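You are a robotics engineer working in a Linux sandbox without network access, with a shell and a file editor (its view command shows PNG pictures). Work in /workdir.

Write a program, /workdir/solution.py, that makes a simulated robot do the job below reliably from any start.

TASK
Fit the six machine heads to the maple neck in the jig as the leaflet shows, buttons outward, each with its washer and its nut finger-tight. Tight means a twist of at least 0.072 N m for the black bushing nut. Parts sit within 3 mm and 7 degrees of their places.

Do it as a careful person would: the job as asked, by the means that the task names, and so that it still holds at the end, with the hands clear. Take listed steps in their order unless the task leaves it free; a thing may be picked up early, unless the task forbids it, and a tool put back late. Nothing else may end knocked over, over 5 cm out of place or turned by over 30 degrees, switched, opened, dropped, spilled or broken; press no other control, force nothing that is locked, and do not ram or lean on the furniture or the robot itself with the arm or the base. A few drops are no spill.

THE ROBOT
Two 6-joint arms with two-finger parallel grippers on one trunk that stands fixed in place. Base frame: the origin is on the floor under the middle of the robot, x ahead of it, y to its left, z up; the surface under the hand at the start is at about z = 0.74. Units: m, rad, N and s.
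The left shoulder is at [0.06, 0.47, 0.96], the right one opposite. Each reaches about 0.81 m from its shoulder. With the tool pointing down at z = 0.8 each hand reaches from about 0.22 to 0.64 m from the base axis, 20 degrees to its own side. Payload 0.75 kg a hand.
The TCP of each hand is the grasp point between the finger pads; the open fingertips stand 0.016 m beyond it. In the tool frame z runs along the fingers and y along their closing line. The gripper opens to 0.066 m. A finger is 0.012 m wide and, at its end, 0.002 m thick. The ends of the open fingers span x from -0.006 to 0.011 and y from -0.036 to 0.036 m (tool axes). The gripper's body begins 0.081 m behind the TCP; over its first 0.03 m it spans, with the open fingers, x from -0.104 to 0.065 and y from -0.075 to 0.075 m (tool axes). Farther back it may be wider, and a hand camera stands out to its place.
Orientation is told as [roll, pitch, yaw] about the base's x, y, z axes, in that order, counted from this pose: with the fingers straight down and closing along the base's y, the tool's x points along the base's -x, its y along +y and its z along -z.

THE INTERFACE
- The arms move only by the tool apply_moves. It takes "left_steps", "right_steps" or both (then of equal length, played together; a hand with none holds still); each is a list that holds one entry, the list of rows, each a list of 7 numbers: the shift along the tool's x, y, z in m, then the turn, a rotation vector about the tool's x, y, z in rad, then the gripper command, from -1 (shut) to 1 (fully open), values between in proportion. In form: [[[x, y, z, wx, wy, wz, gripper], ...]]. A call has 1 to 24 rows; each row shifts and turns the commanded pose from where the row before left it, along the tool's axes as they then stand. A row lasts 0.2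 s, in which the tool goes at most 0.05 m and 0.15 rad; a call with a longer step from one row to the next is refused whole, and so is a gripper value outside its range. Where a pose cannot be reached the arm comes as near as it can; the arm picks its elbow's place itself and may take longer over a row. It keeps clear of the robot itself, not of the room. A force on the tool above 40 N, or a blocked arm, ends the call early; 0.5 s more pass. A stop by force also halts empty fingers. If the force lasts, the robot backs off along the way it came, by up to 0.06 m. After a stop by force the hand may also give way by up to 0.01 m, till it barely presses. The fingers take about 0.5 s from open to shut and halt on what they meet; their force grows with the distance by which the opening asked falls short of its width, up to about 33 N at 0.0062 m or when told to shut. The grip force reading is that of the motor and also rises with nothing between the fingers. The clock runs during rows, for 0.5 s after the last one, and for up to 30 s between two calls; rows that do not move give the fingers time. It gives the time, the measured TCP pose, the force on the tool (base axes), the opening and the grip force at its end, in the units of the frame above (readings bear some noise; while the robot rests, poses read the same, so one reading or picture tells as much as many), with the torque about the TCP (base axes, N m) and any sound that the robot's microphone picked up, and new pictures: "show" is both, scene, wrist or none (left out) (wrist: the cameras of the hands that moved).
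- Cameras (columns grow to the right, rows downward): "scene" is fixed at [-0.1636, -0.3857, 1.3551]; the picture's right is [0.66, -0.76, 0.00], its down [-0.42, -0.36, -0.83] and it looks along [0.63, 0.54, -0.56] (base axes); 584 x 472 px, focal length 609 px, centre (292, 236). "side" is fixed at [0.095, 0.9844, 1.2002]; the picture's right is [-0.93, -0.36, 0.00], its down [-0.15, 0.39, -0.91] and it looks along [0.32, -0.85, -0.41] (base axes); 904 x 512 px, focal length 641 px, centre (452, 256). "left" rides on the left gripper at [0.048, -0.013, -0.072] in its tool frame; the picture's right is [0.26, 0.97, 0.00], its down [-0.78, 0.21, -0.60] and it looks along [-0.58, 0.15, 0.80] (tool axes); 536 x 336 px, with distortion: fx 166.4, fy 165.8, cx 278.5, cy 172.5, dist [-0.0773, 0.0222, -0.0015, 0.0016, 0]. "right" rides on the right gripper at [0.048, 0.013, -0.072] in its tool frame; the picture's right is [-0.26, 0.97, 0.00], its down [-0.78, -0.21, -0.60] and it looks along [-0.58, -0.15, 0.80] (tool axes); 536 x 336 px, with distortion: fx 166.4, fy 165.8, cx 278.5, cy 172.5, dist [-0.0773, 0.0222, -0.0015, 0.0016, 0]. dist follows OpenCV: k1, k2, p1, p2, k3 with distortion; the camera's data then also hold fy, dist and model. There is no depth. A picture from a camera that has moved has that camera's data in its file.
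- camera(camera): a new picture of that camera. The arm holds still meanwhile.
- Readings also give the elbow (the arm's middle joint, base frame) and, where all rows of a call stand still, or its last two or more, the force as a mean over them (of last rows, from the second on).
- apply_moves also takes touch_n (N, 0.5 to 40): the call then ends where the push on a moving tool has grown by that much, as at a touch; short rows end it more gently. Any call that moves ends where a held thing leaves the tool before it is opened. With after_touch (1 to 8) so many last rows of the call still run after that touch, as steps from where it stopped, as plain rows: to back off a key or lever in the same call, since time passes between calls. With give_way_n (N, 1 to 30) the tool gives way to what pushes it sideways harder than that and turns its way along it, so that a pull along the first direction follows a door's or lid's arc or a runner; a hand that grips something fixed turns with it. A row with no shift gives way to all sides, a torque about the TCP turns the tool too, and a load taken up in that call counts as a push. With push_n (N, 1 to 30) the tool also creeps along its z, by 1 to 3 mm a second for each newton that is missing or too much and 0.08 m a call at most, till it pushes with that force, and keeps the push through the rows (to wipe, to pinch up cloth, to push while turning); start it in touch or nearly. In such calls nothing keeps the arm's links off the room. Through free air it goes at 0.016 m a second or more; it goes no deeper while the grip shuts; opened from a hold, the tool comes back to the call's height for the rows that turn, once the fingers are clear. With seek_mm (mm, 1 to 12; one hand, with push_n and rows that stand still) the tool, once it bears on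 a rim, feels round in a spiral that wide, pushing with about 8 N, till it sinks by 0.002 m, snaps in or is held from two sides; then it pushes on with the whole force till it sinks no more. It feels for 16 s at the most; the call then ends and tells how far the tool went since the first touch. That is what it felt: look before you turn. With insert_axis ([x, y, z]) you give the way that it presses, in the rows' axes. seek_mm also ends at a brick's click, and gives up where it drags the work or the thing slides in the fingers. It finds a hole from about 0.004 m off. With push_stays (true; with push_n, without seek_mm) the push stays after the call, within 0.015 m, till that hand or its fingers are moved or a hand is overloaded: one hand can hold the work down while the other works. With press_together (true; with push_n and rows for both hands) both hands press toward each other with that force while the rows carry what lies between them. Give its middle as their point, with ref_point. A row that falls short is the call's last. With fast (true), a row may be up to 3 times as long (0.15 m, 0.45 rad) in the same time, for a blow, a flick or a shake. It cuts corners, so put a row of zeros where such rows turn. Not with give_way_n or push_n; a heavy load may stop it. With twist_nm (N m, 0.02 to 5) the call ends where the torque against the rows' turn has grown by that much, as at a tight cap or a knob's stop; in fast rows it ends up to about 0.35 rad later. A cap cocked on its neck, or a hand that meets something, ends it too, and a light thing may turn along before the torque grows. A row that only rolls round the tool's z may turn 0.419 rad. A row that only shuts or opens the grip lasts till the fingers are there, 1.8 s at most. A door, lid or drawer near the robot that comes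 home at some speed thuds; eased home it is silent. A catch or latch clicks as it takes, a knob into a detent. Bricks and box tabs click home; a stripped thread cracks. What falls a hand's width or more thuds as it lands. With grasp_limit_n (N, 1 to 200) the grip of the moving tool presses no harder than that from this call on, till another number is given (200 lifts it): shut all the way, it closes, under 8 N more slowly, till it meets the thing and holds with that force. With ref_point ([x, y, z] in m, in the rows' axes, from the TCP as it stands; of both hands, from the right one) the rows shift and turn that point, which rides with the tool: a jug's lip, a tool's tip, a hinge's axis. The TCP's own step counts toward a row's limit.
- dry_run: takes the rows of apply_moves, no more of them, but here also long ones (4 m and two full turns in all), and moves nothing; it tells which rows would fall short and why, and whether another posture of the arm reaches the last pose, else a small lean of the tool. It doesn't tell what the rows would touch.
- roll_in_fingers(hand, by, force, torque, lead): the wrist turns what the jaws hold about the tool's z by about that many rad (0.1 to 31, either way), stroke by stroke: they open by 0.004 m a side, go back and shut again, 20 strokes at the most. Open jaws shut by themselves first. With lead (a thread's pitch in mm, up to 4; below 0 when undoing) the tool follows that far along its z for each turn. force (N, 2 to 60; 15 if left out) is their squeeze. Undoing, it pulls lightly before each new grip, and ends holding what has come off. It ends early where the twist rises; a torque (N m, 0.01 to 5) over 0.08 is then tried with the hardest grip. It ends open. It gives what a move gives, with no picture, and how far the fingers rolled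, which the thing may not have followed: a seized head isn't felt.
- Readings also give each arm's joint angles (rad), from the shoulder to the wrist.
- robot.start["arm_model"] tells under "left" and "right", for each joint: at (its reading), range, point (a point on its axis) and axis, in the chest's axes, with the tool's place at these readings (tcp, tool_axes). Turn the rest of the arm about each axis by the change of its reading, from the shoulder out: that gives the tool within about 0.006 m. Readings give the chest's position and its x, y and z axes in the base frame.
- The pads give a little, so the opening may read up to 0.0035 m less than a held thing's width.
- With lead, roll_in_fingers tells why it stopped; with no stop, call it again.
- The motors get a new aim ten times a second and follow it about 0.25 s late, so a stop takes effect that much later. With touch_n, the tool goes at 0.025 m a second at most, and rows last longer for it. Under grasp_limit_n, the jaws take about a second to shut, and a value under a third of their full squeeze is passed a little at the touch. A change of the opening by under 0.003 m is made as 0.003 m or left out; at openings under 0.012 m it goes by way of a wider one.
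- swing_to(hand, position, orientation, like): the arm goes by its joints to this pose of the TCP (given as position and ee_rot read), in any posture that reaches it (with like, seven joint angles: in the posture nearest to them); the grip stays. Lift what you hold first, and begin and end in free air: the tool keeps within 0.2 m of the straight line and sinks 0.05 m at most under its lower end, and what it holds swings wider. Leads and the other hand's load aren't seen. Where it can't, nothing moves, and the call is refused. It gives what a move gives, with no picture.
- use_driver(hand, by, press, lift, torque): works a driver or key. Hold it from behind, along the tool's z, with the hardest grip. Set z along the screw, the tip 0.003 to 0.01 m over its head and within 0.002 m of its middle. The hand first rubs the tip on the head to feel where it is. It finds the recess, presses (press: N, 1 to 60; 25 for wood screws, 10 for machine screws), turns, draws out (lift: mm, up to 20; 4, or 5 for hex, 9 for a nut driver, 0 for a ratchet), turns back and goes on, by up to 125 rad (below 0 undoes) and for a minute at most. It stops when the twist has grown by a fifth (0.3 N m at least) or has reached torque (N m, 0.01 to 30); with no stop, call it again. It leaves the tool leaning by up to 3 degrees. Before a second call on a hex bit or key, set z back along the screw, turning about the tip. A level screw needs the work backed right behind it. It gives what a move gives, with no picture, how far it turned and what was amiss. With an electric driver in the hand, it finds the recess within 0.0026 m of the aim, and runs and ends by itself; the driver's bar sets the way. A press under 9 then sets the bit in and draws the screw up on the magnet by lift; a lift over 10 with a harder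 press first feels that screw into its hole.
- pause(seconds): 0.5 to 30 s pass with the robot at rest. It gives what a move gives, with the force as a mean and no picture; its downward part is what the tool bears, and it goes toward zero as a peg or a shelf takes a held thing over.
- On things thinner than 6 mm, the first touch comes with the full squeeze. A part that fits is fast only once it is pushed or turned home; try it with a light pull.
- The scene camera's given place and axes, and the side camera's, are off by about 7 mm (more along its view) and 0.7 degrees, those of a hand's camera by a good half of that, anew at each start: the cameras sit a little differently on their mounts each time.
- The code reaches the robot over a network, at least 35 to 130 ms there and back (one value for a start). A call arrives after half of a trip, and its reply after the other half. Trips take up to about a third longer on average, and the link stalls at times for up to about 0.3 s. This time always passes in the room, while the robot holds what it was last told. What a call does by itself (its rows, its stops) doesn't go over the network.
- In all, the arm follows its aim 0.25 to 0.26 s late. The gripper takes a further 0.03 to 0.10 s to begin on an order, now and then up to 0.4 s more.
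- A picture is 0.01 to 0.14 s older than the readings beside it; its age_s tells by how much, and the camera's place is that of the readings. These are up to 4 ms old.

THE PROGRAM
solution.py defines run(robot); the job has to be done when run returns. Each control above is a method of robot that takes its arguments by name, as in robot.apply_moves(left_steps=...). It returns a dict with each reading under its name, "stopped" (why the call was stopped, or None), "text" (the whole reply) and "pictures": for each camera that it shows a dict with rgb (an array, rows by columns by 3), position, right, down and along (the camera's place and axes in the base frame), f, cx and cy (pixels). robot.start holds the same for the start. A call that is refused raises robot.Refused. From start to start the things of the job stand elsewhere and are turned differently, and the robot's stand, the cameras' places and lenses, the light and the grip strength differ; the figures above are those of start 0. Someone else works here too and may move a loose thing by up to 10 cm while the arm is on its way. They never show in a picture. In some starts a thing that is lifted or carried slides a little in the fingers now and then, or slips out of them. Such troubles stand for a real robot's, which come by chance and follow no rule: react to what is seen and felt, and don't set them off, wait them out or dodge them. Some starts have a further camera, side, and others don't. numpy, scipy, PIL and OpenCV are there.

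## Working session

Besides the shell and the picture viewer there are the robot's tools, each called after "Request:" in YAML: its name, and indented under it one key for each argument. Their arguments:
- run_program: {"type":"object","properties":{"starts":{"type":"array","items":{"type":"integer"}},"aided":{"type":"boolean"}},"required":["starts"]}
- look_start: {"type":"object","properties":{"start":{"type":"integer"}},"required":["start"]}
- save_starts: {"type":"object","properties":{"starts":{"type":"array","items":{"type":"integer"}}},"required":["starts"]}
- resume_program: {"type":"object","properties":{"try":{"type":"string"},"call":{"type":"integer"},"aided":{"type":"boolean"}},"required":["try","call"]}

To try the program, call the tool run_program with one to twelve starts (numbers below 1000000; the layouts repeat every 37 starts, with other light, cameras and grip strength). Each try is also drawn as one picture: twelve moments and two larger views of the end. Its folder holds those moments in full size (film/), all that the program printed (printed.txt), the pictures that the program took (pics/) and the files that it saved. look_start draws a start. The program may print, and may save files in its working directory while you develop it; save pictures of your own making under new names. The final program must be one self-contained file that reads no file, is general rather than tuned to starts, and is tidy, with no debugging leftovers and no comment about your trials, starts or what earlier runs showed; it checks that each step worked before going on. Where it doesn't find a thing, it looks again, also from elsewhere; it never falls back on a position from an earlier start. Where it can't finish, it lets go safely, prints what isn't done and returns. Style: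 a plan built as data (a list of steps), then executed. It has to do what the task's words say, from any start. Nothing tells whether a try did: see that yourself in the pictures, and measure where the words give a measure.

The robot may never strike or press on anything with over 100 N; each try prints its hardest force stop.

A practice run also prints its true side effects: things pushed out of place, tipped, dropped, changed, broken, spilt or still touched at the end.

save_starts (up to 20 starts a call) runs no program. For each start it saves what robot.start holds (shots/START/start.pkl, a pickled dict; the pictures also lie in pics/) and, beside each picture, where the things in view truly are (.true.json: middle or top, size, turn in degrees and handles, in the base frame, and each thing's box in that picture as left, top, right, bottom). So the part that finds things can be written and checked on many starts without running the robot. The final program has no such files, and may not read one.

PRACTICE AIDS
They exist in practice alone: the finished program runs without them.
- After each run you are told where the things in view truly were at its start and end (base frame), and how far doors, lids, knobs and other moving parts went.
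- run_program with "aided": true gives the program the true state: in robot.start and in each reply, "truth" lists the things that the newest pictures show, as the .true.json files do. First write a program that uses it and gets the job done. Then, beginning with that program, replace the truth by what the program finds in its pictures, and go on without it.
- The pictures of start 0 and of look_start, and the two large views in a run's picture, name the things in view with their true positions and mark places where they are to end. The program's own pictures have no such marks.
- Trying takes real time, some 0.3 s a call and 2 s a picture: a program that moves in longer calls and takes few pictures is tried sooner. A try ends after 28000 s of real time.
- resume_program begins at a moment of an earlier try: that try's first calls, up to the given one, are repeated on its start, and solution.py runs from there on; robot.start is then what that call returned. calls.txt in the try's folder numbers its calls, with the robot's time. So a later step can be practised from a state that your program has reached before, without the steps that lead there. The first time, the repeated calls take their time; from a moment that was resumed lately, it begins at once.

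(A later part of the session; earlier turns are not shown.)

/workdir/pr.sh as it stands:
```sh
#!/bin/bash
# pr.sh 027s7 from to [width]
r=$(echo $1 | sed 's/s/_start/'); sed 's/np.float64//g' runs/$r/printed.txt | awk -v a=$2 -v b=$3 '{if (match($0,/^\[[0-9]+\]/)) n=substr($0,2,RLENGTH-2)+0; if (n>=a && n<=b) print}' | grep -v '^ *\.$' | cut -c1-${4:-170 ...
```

```bash
cd /workdir; ./pr.sh 027s11 500 1135 130 | grep -v 'touch\|survey\|hover\|== rec' | grep -v '^\[[0-9]*\]   [0-9]\.[0-9][0-9] ' | head -90
```

```text
[503]   centred [0.9, -0.1, 54.5] [ 0.1 -1.7 -0.6] 15.4
[506]   on post washer [0.5, -0.1, 38.0] -3 0.42 ([-20.1, 49.0, 44.0], 110.0, 30)
[513]   pressed [0.8, -0.6, 42.5] [-0.1  1.9  0.7]
[516]   on post washer [0.6, 0.2, 38.1] -12 0.69 ([-20.1, 50.0, 39.0], 113.0, 0)
[524]   pressed [0.9, -1.1, 40.8] [-0.4  2.  -1. ]
[527]   on post washer [0.2, 0.3, 38.0] -9 0.93 ([-20.1, 49.0, 39.0], 113.0, 0)
[527] == start nut 1 1168
[527] carry nut 1.0 right 12 52 30 [-106.1, -24.7, -0.1] [22.0, -42.0, 40.0]
[534]   near [0.1, -0.0, -0.0] 1.0
[535]   gripped 13.3 [3.4, -1.4, 0.3]
[539]   in hand [-1.4, -0.1, -0.1] [-0.  1.  0.] 0.86 13.3 [25.3, -41.4, 75.5] ([26.7, -34.1, 77.0], 113.0, 0)
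[541]   over [-0.8, -0.9, 52.3] [ 0.2 -0.9 -0.7]
[544]   centred [0.3, 0.1, 54.0] [-0.   1.5  1.2] 13.3
[546]   down [0.1, -0.1, 46.9] [-0.4 -3.5 -0.1] 13.3
[547]   turned 90 [-0.1, 0.2, 46.6] [-0.7 -3.3 -0.1] 13.3
[548]   pulled [-0.6, 0.4, 46.9] [-0.9  4.6  0.5] 13.3
[550] == start nut 2 1206
[550] carry nut 1.7 right 18 45 30 [-201.3, 160.2, -0.3] [22.0, 0.0, 40.0]
[558]   near [-0.2, 0.1, -0.1] 1.0
[559]   gripped 13.3 [3.5, 1.0, 0.6]
[563]   in hand [0.5, -0.0, 0.0] [-0.  0. -0.] 0.92 13.3 [21.6, 0.1, 75.4] ([23.7, -35.1, 49.0], 23.0, 0)
[565]   over [0.3, 0.4, 55.1] [-0.2 -2.  -1.2]
[566]   centred [-0.2, 0.2, 53.5] [-0.1 -1.9 -0.8] 13.3
[568]   down [0.2, 0.1, 45.9] [-0.3 -4.7 -2.6] 13.3
[569]   turned 60 [0.2, 0.0, 45.8] [-0.5 -2.9 -0.4] 13.3
[570]   pulled [-0.5, -0.2, 46.3] [-0.3  5.9  1.7] 13.3
[572] == tighten nut 2 1242
[572] strokes 2.4 right 60.0 18 75
[772]   on post nut [0.2, -0.1, 39.7] 33 0.74 ([23.7, -35.1, 49.0], 24.0, 0)
[772]   on post nut [-0.7, -0.3, 41.5] 30 0.62 ([23.7, -35.1, 49.0], 24.0, 0)
[772] == start nut 3 1567
[772] carry nut 2.8 left 30 248 97 [73.9, 353.3, 0.1] [22.0, 42.0, 40.0]
[784]   near [0.3, 0.7, 0.2] 1.0
[785]   gripped 13.3 [3.7, -1.4, 0.7]
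[788]   in hand [1.2, -0.1, 0.4] [-0.  1.  1.] 0.95 13.3 [21.3, 40.7, 75.8] ([24.9, 46.9, 77.0], 75.0, 0)
[792]   over [-1.4, 1.3, 51.9] [-0.1 -1.7 -0.5]
[798]   centred [0.2, 0.3, 53.5] [0.9 3.7 0.1] 13.3
[800]   down [1.1, -1.2, 48.9] [ 0.5 -3.6 -0.2] 13.3
[801]   turned 60 [-0.2, 0.5, 47.1] [ 0.6 -2.5  0.4] 13.3
[802]   pulled [-0.3, 0.5, 47.1] [0.5 0.2 0.5] 13.3
[804] == start nut 4 1620
[804] carry nut 3.6 left 0 308 0 [-116.0, 221.0, -0.5] [-130.0, 45.0, 0.0]
[811]   near [0.4, 0.0, -0.4] 1.0
[812]   gripped 13.3 [-0.2, -3.2, -0.0]
[814]   in hand [-0.4, -0.0, 0.1] [-0.  0. -0.] 1.0 13.3 [-128.8, 45.6, 18.9] ([-127.1, 53.2, 22.0], 98.0, 0)
[819] carry nut 0.6 right 0 68 22 [-129.0, 44.8, -0.0] [-22.0, -42.0, 40.0]
[831]   near [0.5, 0.1, -0.3] 0.98
[832]   gripped 13.3 [0.7, -2.2, 0.2]
[836]   in hand [0.2, 0.0, 0.3] [ 0. -0. -0.] 1.0 13.3 [-23.0, -44.0, 70.8] ([-21.3, -37.0, 73.0], 120.0, 0)
[839]   over [-0.4, 0.4, 55.5] [-0.1 -1.5 -0.8]
[843]   centred [-0.1, -0.1, 52.6] [-0.1  3.2 -0. ] 13.3
[845]   down [0.1, 0.1, 49.0] [ 0.1 -5.9 -1.4] 13.3
[846]   turned 90 [0.0, 0.0, 46.0] [ 0.3  1.1 -1.1] 13.3
[847]   pulled [-0.7, -0.5, 49.3] [0.6 4.4 2.3] 13.3
[855]   down [0.0, 0.4, 46.7] [0.4 0.6 0.1] 13.3
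[856]   turned 90 [0.2, -0.2, 46.4] [0.3 5.  0.9] 13.3
[857]   pulled [-0.1, -0.3, 50.7] [-0.   6.8  2.8] 13.3
[865]   down [0.5, 0.5, 46.6] [ 0.3 -0.9  1.2] 13.3
[866]   turned 90 [0.7, 0.2, 46.2] [-0.1  3.8  1.6] 13.3
[867]   pulled [1.1, 0.2, 50.7] [-0.1  6.   1.4] 13.3
[871]   down [1.1, 1.5, 47.1] [ 0.7 -0.4  1.4] 13.3
[872]   turned 90 [1.3, 0.2, 46.2] [-0.6  4.   0.1] 13.3
[873]   pulled [1.5, 0.1, 50.9] [-0.3  3.8  2.2] 13.3
start nut 4: the thread does not take the nut
[881]   in hand [2.6, -0.0, -0.4] [-0.  0. -1.] 0.54 13.3 [-102.2, 25.1, 39.7] ([-101.1, 32.2, 42.0], 83.0, 4)
[887] == start nut 4 1780
[887] carry nut 0.6 right 0 52 38 [-102.4, 20.6, 0.0] [-22.0, -42.0, 40.0]
[894] looked round [-102.4, 20.6, 0.0] [0, 0, 1] []
start nut 4: the nut is not where it was
[894] == start nut 4 1800
[894] carry nut 3.7 left 0 352 -45 [-103.0, 262.2, -0.5] [-130.0, 45.0, 0.0]
[904]   near [1.3, 0.1, -0.5] 1.0
[905]   gripped 13.6 [-0.2, -1.4, 0.0]
[907]   in hand [-0.4, -0.0, 0.0] [ 0. -0. -0.] 1.0 13.3 [-130.6, 42.8, 20.6] ([-101.1, 24.2, 41.0], 78.0, 10)
[914] carry nut 0.7 right 0 7 82 [-134.2, 42.5, -0.0] [-22.0, -42.0, 40.0]
[926]   near [-1.7, 0.0, 3.0] 0.94
[932]   near [-0.9, -0.0, 1.8] 0.77
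[938]   near [1.5, -0.0, -3.0] 0.89
[939]   gripped 13.3 [-1.5, -1.9, -1.9]
[943]   in hand [-0.2, 0.0, 0.2] [-0.  0.  0.] 0.91 13.3 [-22.3, -43.8, 69.5] ([-42.2, 9.0, 53.0], -23.0, 6)
[947]   over [-0.5, 0.1, 53.1] [-0.1 -1.5 -0.2]
[948]   centred [0.4, -0.2, 53.1] [-0.2 -0.8 -0.8] 13.3
[950]   down [-0.5, -1.0, 41.8] [-0.1 -1.7 -1. ] 13.3
[951]   turned 90 [-1.0, -1.4, 38.7] [ 0.1 -0.4 -0.8] 13.3
[952]   pulled [-1.1, -1.6, 46.9] [0.4 3.5 1.5] 13.3
[958]   down [0.9, 0.2, 44.8] [ 0.5 -0.3  0.4] 13.3
[959]   turned 90 [-0.4, -0.6, 42.2] [-0.5 -0.6 -0.4] 13.3
[960]   pulled [1.7, 0.8, 53.3] [-0.1  3.5  0.2] 13.3
[968]   down [-0.2, -1.7, 41.5] [ 0.3 -0.8  1.2] 13.3
[969]   turned 90 [-1.0, -1.4, 38.0] [ 0.3 -0.2  0.2] 13.3
```

```bash
cd /workdir; ls; wc -l src/*.py; cat exp.py; cat build.sh smoke.sh
```

```text
__pycache__
build.sh
calls.py
devtools.py
dumpall.py
exp.py
fake.py
geo.py
lib.py
lib0.py
mont.py
names.py
old
ov.py
pics
pr.sh
pv.py
runs
shots
smoke.sh
solution.py
src
src_bak1
src_bak2
src_bak3
src_bak4
start0
t1.py
t10.py
t11.py
t12.py
t13.py
t14.py
t15.py
t16.py
t17.py
t18.py
t19.py
t2.py
t20.py
t21.py
t22.py
t23.py
t24.py
t25.py
t26.py
t27.py
t28.py
t29.py
t3.py
t30.py
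t31.py
t32.py
t33.py
t34.py
t35.py
t36.py
t37.py
t38.py
t39.py
t4.py
t40.py
t41.py
t42.py
t5.py
t6.py
t7.py
t8.py
t9.py
t9b.py
tr.py
v
   110 src/a_base.py
   264 src/b_arm.py
   236 src/c_view.py
   251 src/d_parts.py
    87 src/d_partsneck.py
   113 src/e_cell.py
   203 src/f_plan.py
   405 src/g_job.py
   148 src/h_neck.py
   154 src/i_posts.py
    50 src/j_run.py
  2021 total
_run=run
def run(robot):
    global PLAN,attempt
    PLAN=[s for s in PLAN if not s.what.startswith('tighten') or s.what[-1] in '26']
    at=attempt
    def attempt(job,what,*a):
        n=ROBOT[0].n
        if not what.startswith('seat') or len(job.fitted)<int(what[-1]):log('==',what,round(ROBOT[0].last['t']))
        ok=at(job,what,*a)
        if ROBOT[0].n>n:save_state(job,f'state{ROBOT[0].n}',quiet=True)
        return ok
    try:_run(record(robot))
    except Exception:traceback.print_exc(file=sys.stdout)
    log('cpu',round(time.process_time()))
    print(' '*2000+'.')
#!/bin/bash
# build.sh [exp file]: lib.py for offline use; solution.py = lib + devtools + experiment
cd /workdir; cat src/*.py devtools.py > lib.py
if [ -n "$1" ]; then cat lib.py $1 > solution.py; else cat src/*.py > solution.py; fi
python3 -m py_compile solution.py
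#!/bin/bash
# plays the logged replies of a run's beginning into solution.py
mkdir -p /tmp/smoke; cd /tmp/smoke; python3 - <<PY
import runpy,pickle
def read_log(path):
    out=[]
    with open(path+'/log.pkl','rb') as f:
        while len(out)<${2:-70}:
            try: out.append(pickle.load(f))
            except EOFError: break
    return out
class R:
    class Refused(Exception):pass
    def __init__(s):s.L=read_log('/workdir/runs/${1:-010_start0}');s.start=s.L[0][2];s.n=0
    def apply_moves(s,**kw):
        s.k=getattr(s,'k',0)+1
        if s.k>400:raise SystemExit('enough')
        if not kw.get('show'):return dict(s.L[s.n][2],stopped=None)
        side='left' if 'left_steps' in kw else 'right'
        while True:
            s.n+=1
            if s.n>=len(s.L):raise SystemExit('end of log')
            if side in (s.L[s.n][2].get('pictures') or {}):return s.L[s.n][2]
runpy.run_path('/workdir/solution.py')['run'](R())
PY
```

```bash
cd /workdir; cat src/a_base.py src/b_arm.py
```

```text
"""Fit six machine heads, the neck, six washers and six nuts in the jig.

Lengths are in metres and angles in radians. Places are given in the jig's frame: its origin lies on the
bench under the middle of the white plate, x points away from the robot, y toward the heel rest, z up.
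"""
import functools
import itertools
from collections import Counter, namedtuple
from dataclasses import dataclass

import cv2
import numpy as np
from scipy.ndimage import gaussian_filter1d, map_coordinates

MM = 1e-3
DEG = np.pi / 180
UP = np.array([0.0, 0.0, 1.0])
BENCH_Z = 0.74


class Setback(Exception):
    """A step did not work out; it may be tried again."""


# ---------------------------------------------------------------------------------------------- geometry

def rot(vector):
    return cv2.Rodrigues(np.asarray(vector, float))[0]


def rotvec(matrix):
    skew = np.array([matrix[2, 1] - matrix[1, 2], matrix[0, 2] - matrix[2, 0], matrix[1, 0] - matrix[0, 1]]) / 2
    sine, cosine = np.linalg.norm(skew), (np.trace(matrix) - 1) / 2
    if cosine < -0.99:
        return cv2.Rodrigues(np.ascontiguousarray(matrix))[0].ravel()
    return skew if sine < 1e-12 else skew * np.arctan2(sine, cosine) / sine


def rot_y(angle):
    c, s = np.cos(angle), np.sin(angle)
    return np.array([[c, 0, s], [0, 1.0, 0], [-s, 0, c]])


def rot_z(angle):
    c, s = np.cos(angle), np.sin(angle)
    return np.array([[c, -s, 0], [s, c, 0], [0, 0, 1.0]])


def frame(place=(0, 0, 0), axes=None):
    pose = np.eye(4)
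    pose[:3, 3] = place
    if axes is not None:
        pose[:3, :3] = axes
    return pose


def inverse(pose):
    return frame(-pose[:3, :3].T @ pose[:3, 3], pose[:3, :3].T)


def apply(pose, points):
    return np.asarray(points, float) @ pose[:3, :3].T + pose[:3, 3]


def twist(six):
    return frame(six[:3], rot(six[3:6]))


def untwist(pose):
    return np.r_[pose[:3, 3], rotvec(pose[:3, :3])]


def shifted(pose, by):
    return frame(pose[:3, 3] + by, pose[:3, :3])


def between(a, b, share):
    turn = rotvec(a[:3, :3].T @ b[:3, :3])
    return frame(a[:3, 3] + share * (b[:3, 3] - a[:3, 3]), a[:3, :3] @ rot(share * turn))


def wrap(angle, period=2 * np.pi):
    return (angle + period / 2) % period - period / 2


def unit(vector):
    return vector / np.linalg.norm(vector, axis=-1, keepdims=True)


def heading_of(vector):
    return np.arctan2(vector[1], vector[0])


def along(heading):
    return np.array([np.cos(heading), np.sin(heading), 0.0])


def spiral(radius, turns=3):
    """Level offsets that wind outward to `radius`, eight to a turn."""
    return np.array([radius * (0.1 + 0.9 * share) * along(2 * np.pi * turns * share) for share in np.linspace(0, 1, 8 * turns)])


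FINGERS_DOWN = np.diag([-1.0, 1.0, -1.0])


def hand_axes(heading, tilt=0.0):
    """Tool axes with a level closing line and the fingers leaning by `tilt` toward `heading`."""
    return rot_z(heading) @ rot_y(-tilt) @ FINGERS_DOWN


# -------------------------------------------------------------------------------------------------- arms

JOINTS = [0, 1, 3, 4, 5, 6]
UPPER_ARM, FOREARM, WRIST_TO_TCP = np.array([0.05955, 0.0, 0.3]), 0.3, 0.1997
TCP_TO_TIPS = frame([3.3 * MM, 0, 15.7 * MM])
FULL_OPENING = 0.066
LOWEST = np.array([-3.0, -1.7, 0.33, -2.9, -1.75, -2.98])
HIGHEST = np.array([3.0, 1.195, 2.9, 2.9, 2.12, 2.98])
NOTICED = np.array([1.0, 2.0, 2.5, 2.0, 2.0, 2.0]) * 1e-3      # joint steps below this count as standing still
STIFFNESS = 170.0                                              # N m per rad of lead, for the first three joints


def wrist_reach(q):
    return abs(0.306 * np.sin(q[1] + 0.196) + FOREARM * np.sin(q[1] + q[2]))


class Arm:
    """One arm: its kinematics, its calibration and closed-loop moves of the point between its fingertips."""

    def __init__(self, robot, side):
        self.robot, self.side = robot, side
        mirror = 1.0 if side == "left" else -1.0
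        self.signs = np.array([-mirror, 1, 1, -mirror, 1, -mirror])
        self.shoulder = np.array(robot.start["arm_model"][side]["point"][1]) + robot.start["chest position"]
        view, right = unit(np.array([-0.5765, 0.1532 * mirror, 0.8026])), np.array([0.2568 * mirror, 0.9665, 0])
        right = unit(right - view * (right @ view))
        self.mount = frame([0.048, -0.013 * mirror, -0.072], np.array([right, np.cross(view, right), view]).T)
        self.errors = np.zeros(18)                  # joint zeros, camera mount, shoulder
        self.base = frame([0, 0, -BENCH_Z])         # from the robot's base frame to the jig's
        self.opening, self.load = FULL_OPENING, 0.0
        self.read(robot.start)
        self.lead = self.dead_band(self.q)[0]       # how far the motors' aim is ahead of the readings

    # Kinematics of the readings, in the robot's base frame.

    def forward(self, q, jacobian=False):
        q = q * self.signs
        waist = rot_z(q[0])
        elbow = self.shoulder + waist @ rot_y(q[1]) @ UPPER_ARM
        forearm = waist @ rot_y(q[1] + q[2])
        wrist = elbow + forearm[:, 2] * FOREARM
        rolled = forearm @ rot_z(q[3])
        axes = rolled @ rot_y(q[4]) @ rot_z(q[5])
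        tcp = wrist + axes[:, 2] * WRIST_TO_TCP
        if not jacobian:
            return frame(tcp, axes)
        pins = np.array([UP, waist[:, 1], waist[:, 1], forearm[:, 2], rolled[:, 1], axes[:, 2]]) * self.signs[:, None]
        levers = tcp - np.array([self.shoulder, self.shoulder, elbow, wrist, wrist, wrist])
        return np.vstack([np.cross(pins, levers).T, pins.T])

    def backward(self, tcp):
        wrist = tcp[:3, 3] - tcp[:3, 2] * WRIST_TO_TCP - self.shoulder
        upper, crook = np.linalg.norm(UPPER_ARM), np.arctan2(UPPER_ARM[0], UPPER_ARM[2])
        cosine = (wrist @ wrist - upper ** 2 - FOREARM ** 2) / (2 * upper * FOREARM)
        if abs(cosine) > 1:
            return None
        bend, waist = np.arccos(cosine), heading_of(wrist)
        lift = (np.arctan2(np.hypot(*wrist[:2]), wrist[2]) - crook
                - np.arctan2(FOREARM * np.sin(bend), upper + FOREARM * cosine))
        rest = (rot_z(waist) @ rot_y(lift + bend + crook)).T @ tcp[:3, :3]
        return self.signs * [waist, lift, bend + crook, np.arctan2(rest[1, 2], rest[0, 2]),
                             np.arccos(np.clip(rest[2, 2], -1, 1)), np.arctan2(rest[2, 1], -rest[2, 0])]

    def read(self, reply):
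        self.reply = reply
        roll, pitch, yaw = reply[self.side + "_ee_rot"]
        axes = rot_z(yaw) @ rot_y(pitch) @ rot([roll, 0, 0]) @ FINGERS_DOWN
        q = np.array(reply[self.side + "_joint angles"])[JOINTS]
        rough = self.forward(q)
        miss = np.r_[reply[self.side + "_position"] - rough[:3, 3], rotvec(axes @ rough[:3, :3].T)]
        weights = np.array([10, 10, 10, 1, 1, 1.0])
        system = np.vstack([self.forward(q, True) * weights[:, None], np.eye(6)])
        self.q = q + np.linalg.lstsq(system, np.r_[miss * weights, np.zeros(6)], rcond=None)[0]
        self.width = reply[self.side + "_gripper_width"]

    # Calibrated poses, in the jig's frame.

    def footing(self, errors):
        return frame(self.shoulder) @ twist(errors[12:]) @ frame(-self.shoulder)

    def camera_pose(self, q, errors, base):
        return base @ self.footing(errors) @ self.forward(q + errors[:6]) @ self.mount @ twist(errors[6:12])

    def pose_at(self, q):
        return self.base @ self.footing(self.errors) @ self.forward(q + self.errors[:6]) @ TCP_TO_TIPS

    @property
    def pose(self):
        return self.pose_at(self.q)

    @property
    def root(self):
        return apply(self.base, self.shoulder)

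    def solve(self, pose, slack=0.0):
        """The joint readings that put the fingertips at `pose`, or None where it is out of reach."""
        q = self.backward(inverse(self.base @ self.footing(self.errors)) @ pose @ inverse(TCP_TO_TIPS))
        if q is None:
            return None
        q = wrap(q - self.errors[:6])
        fits = (q >= LOWEST - slack).all() and (q <= HIGHEST + slack).all() and q[4] > 0.12 - slack
        return q if fits else None

    def joints_for(self, pose):
        q = self.solve(pose, slack=0.025)
        if q is None:
            raise Setback(f"the {self.side} hand does not reach {np.round(pose[:3, 3], 3)}")
        return q

    # Moves.

    def dead_band(self, q):
        """The middle and the half width of the range of leads in which friction holds each joint still."""
        reach, load = wrist_reach(q), self.load
        return (np.array([0, -44 * reach - 2.0 * load, -6 - 0.9 * load, 0, -4, 0]) * 1e-3,
                np.array([2.4, 2.5 + 25 * reach + 0.7 * load, 5.5, 2.6, 3.5, 2.4]) * 1e-3)

    def efforts(self):
        """The torques of the first three motors beyond the arm's own weight, from the force reading."""
        slopes, lever = self.forward(self.q, True), -WRIST_TO_TCP * self.forward(self.q)[:3, 2]
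        force = self.reply.get(self.side + "_mean force") if not self.reply.get("stopped") else None
        return (slopes[:3].T + np.cross(slopes[3:].T, lever))[:3] @ (force or self.reply[self.side + "_ft_force"])

    def rows(self, aims):
        grip = 2 * self.opening / FULL_OPENING - 1
        poses = [self.forward(q) for q in [self.q + self.lead, *aims]]
        return [[*map(float, untwist(inverse(a) @ b)), float(grip)] for a, b in zip(poses, poses[1:])]

    def took(self, reply, aim, free):
        """Take in a reply. In free air the joints' dead bands tell how far the aim can be from the readings."""
        before = self.q
        self.read(reply)
        self.lead = aim - self.q
        (droop, friction), moved = self.dead_band(self.q), self.q - before
        if reply["stopped"]:
            self.lead = droop - np.r_[self.efforts() / STIFFNESS, 0, 0, 0] + self.load * np.array([0, 2.0, 0.9, 0, 0, 0]) * 1e-3
        elif free:
            sliding = np.abs(moved) > 3 * NOTICED
            self.lead += 0.4 * sliding * (droop + friction * np.sign(moved) - self.lead)
            self.lead = np.clip(self.lead, droop - friction - 0.008, droop + friction + 0.008)

    def play(self, aims, free=True, look=False, **options):
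        """Send the motors through `aims`, one a row."""
        aims = list(aims)
        while aims:
            batch, aims = aims[:24], aims[24:]
            show = {"show": "wrist"} if look and not aims else {}
            reply = self.robot.apply_moves(**{self.side + "_steps": [self.rows(batch)]}, **show, **options)
            self.took(reply, batch[-1], free)
            if reply["stopped"]:
                break
        return self.reply["stopped"]

    def line(self, goals, stride, start=None):
        """Joint readings along straight lines through the fingertip poses `goals`."""
        path = [self.q if start is None else start]
        for goal in goals:
            first, start, last = path[-1], self.pose_at(path[-1]), self.joints_for(goal)
            step = untwist(inverse(start) @ goal)
            count = int(np.ceil(max(np.linalg.norm(step[:3]) / stride, np.linalg.norm(step[3:]) / 0.1, 1e-3)))
            for share in np.arange(1, count + 1) / count:
                q = self.solve(between(start, goal, share), slack=0.025)
                path.append(first + share * (last - first) if q is None else q)
        return path[1:]

    def arc(self, end, height):
        """Joint readings on the joints' direct way to `end`, kept above `height`."""
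        lever, path = np.abs(end - self.q), []
        count = int(np.ceil(max(lever @ [0.6, 0.5, 0.3, 0.15, 0.15, 0] / 0.045, lever[3:].sum() / 0.13, 1e-3)))
        for q in np.linspace(self.q, end, count + 1)[1:]:
            pose = self.pose_at(q)
            raised = self.solve(shifted(pose, max(0.0, height - pose[2, 3]) * UP))
            path.append(q if raised is None or np.abs(raised - q).max() > 0.8 else raised)
        return path

    def aims_along(self, path, anchor):
        """Aims that lead from the joint readings `anchor` through `path`, each pushed ahead by the friction to be met."""
        droop, friction = self.dead_band(anchor)
        aims, push = [], np.clip((self.q + self.lead - anchor - droop) / friction, -1, 1)
        for q in path:
            moving, (droop, friction) = np.abs(q - anchor) > NOTICED, self.dead_band(q)
            push, anchor = np.where(moving, np.sign(q - anchor), push), np.where(moving, q, anchor)
            aims.append(q + droop + push * friction)
        return self.in_rows(aims)

    def in_rows(self, aims):
        """Keep aims within the joints' ranges and split steps that are too long for one row."""
        rows, last = [], self.q + self.lead
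        for aim in aims:
            aim = np.clip(aim, LOWEST - 0.06, HIGHEST + 0.025)
            step = untwist(inverse(self.forward(last)) @ self.forward(aim))
            count = int(max(np.linalg.norm(step[:3]) / 0.045, np.linalg.norm(step[3:]) / 0.135)) + 1
            rows += list(np.linspace(last, aim, count + 1)[1:])
            last = aim
        return rows

    def follow(self, path, rest=0, anchor=None, **options):
        aims = self.aims_along(path, self.q if anchor is None else anchor)
        return self.play(aims + aims[-1:] * rest, **options)

    def move(self, *goals, stride=0.03, **options):
        return self.follow(self.line(goals, stride), **options)

    def hold(self, rows=1, **options):
        return self.play([self.q + self.lead] * rows, **options)

    def settle(self, goal, across=0.6 * MM, height=2.0 * MM, turn=1.0 * DEG, tries=10):
        """Close in on `goal` until the readings say that the fingertips are there."""
        target = self.joints_for(goal)
        for _ in range(tries):
            pose = self.pose
            miss, askew = goal[:3, 3] - pose[:3, 3], rotvec(goal[:3, :3] @ pose[:3, :3].T)
            if np.hypot(*miss[:2]) < across and abs(miss[2]) < height and np.linalg.norm(askew) < turn:
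                return True
            step = self.fewest_joints(target - self.q, across, height, turn)
            droop, friction = self.dead_band(self.q)
            aim = self.q + np.where(step != 0, step + droop + friction * np.sign(step),
                                    np.clip(self.lead, droop - 0.5 * friction, droop + 0.5 * friction))
            stuck = self.q
            self.play(self.in_rows([aim]))
            refused = (step != 0) & ((self.q - stuck) * np.sign(step) < 0.3 * np.abs(step))
            self.lead -= refused * np.sign(step) * 0.3 * friction
        return False

    def fewest_joints(self, miss, across, height, turn):
        """The joint step that best makes up for the joint error `miss`, counting each joint that moves as a risk."""
        weights = 1 / np.array([across, across, height, turn, turn, turn])
        effect = self.forward(self.q, True) * weights[:, None]
        wanted, scatter = effect @ miss, np.sum((effect * NOTICED) ** 2, axis=0)
        options = []
        for used in itertools.product((False, True), repeat=6):
            used, step = np.array(used), np.zeros(6)
            if used.any():
                part = effect[:, used]
                step[used] = np.linalg.solve(part.T @ part + 200 * np.eye(used.sum()), part.T @ wanted)
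                options.append((np.sum((wanted - effect @ step) ** 2) + 0.3 * scatter[used].sum(), step))
        return min(options, key=lambda option: option[0])[1]

    def stir(self, goal, point, offsets):
        """Bear toward `goal` and slide `point` through level `offsets`, with the two joints of the stiff shoulder held still."""
        target = self.joints_for(goal)
        slopes = self.forward(target, True)
        slopes[:3] += np.cross(slopes[3:].T, point - apply(goal, -TCP_TO_TIPS[:3, 3])).T
        effect = (slopes / np.array([MM, MM, MM, 0.1, 0.1, 0.02])[:, None])[:, 2:]
        wanted = np.c_[offsets @ self.base[:3, :3] / MM, np.zeros((len(offsets), 3))]
        steps = np.linalg.solve(effect.T @ effect + 20 * np.eye(4), effect.T @ wanted.T).T
        self.follow([target + np.r_[0, 0, step] for step in steps], free=False, anchor=target)

    def grip(self, opening, force=None, **options):
        self.opening = opening
        if force:
            options["grasp_limit_n"] = force
        self.hold(free=False, **options)
        return self.width

    def look(self):
        """A picture from the hand's camera, taken at rest."""
        self.hold(2, free=False, look=True)
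        return self.seen()

    def seen(self):
        return View(self.reply["pictures"][self.side], self)
```

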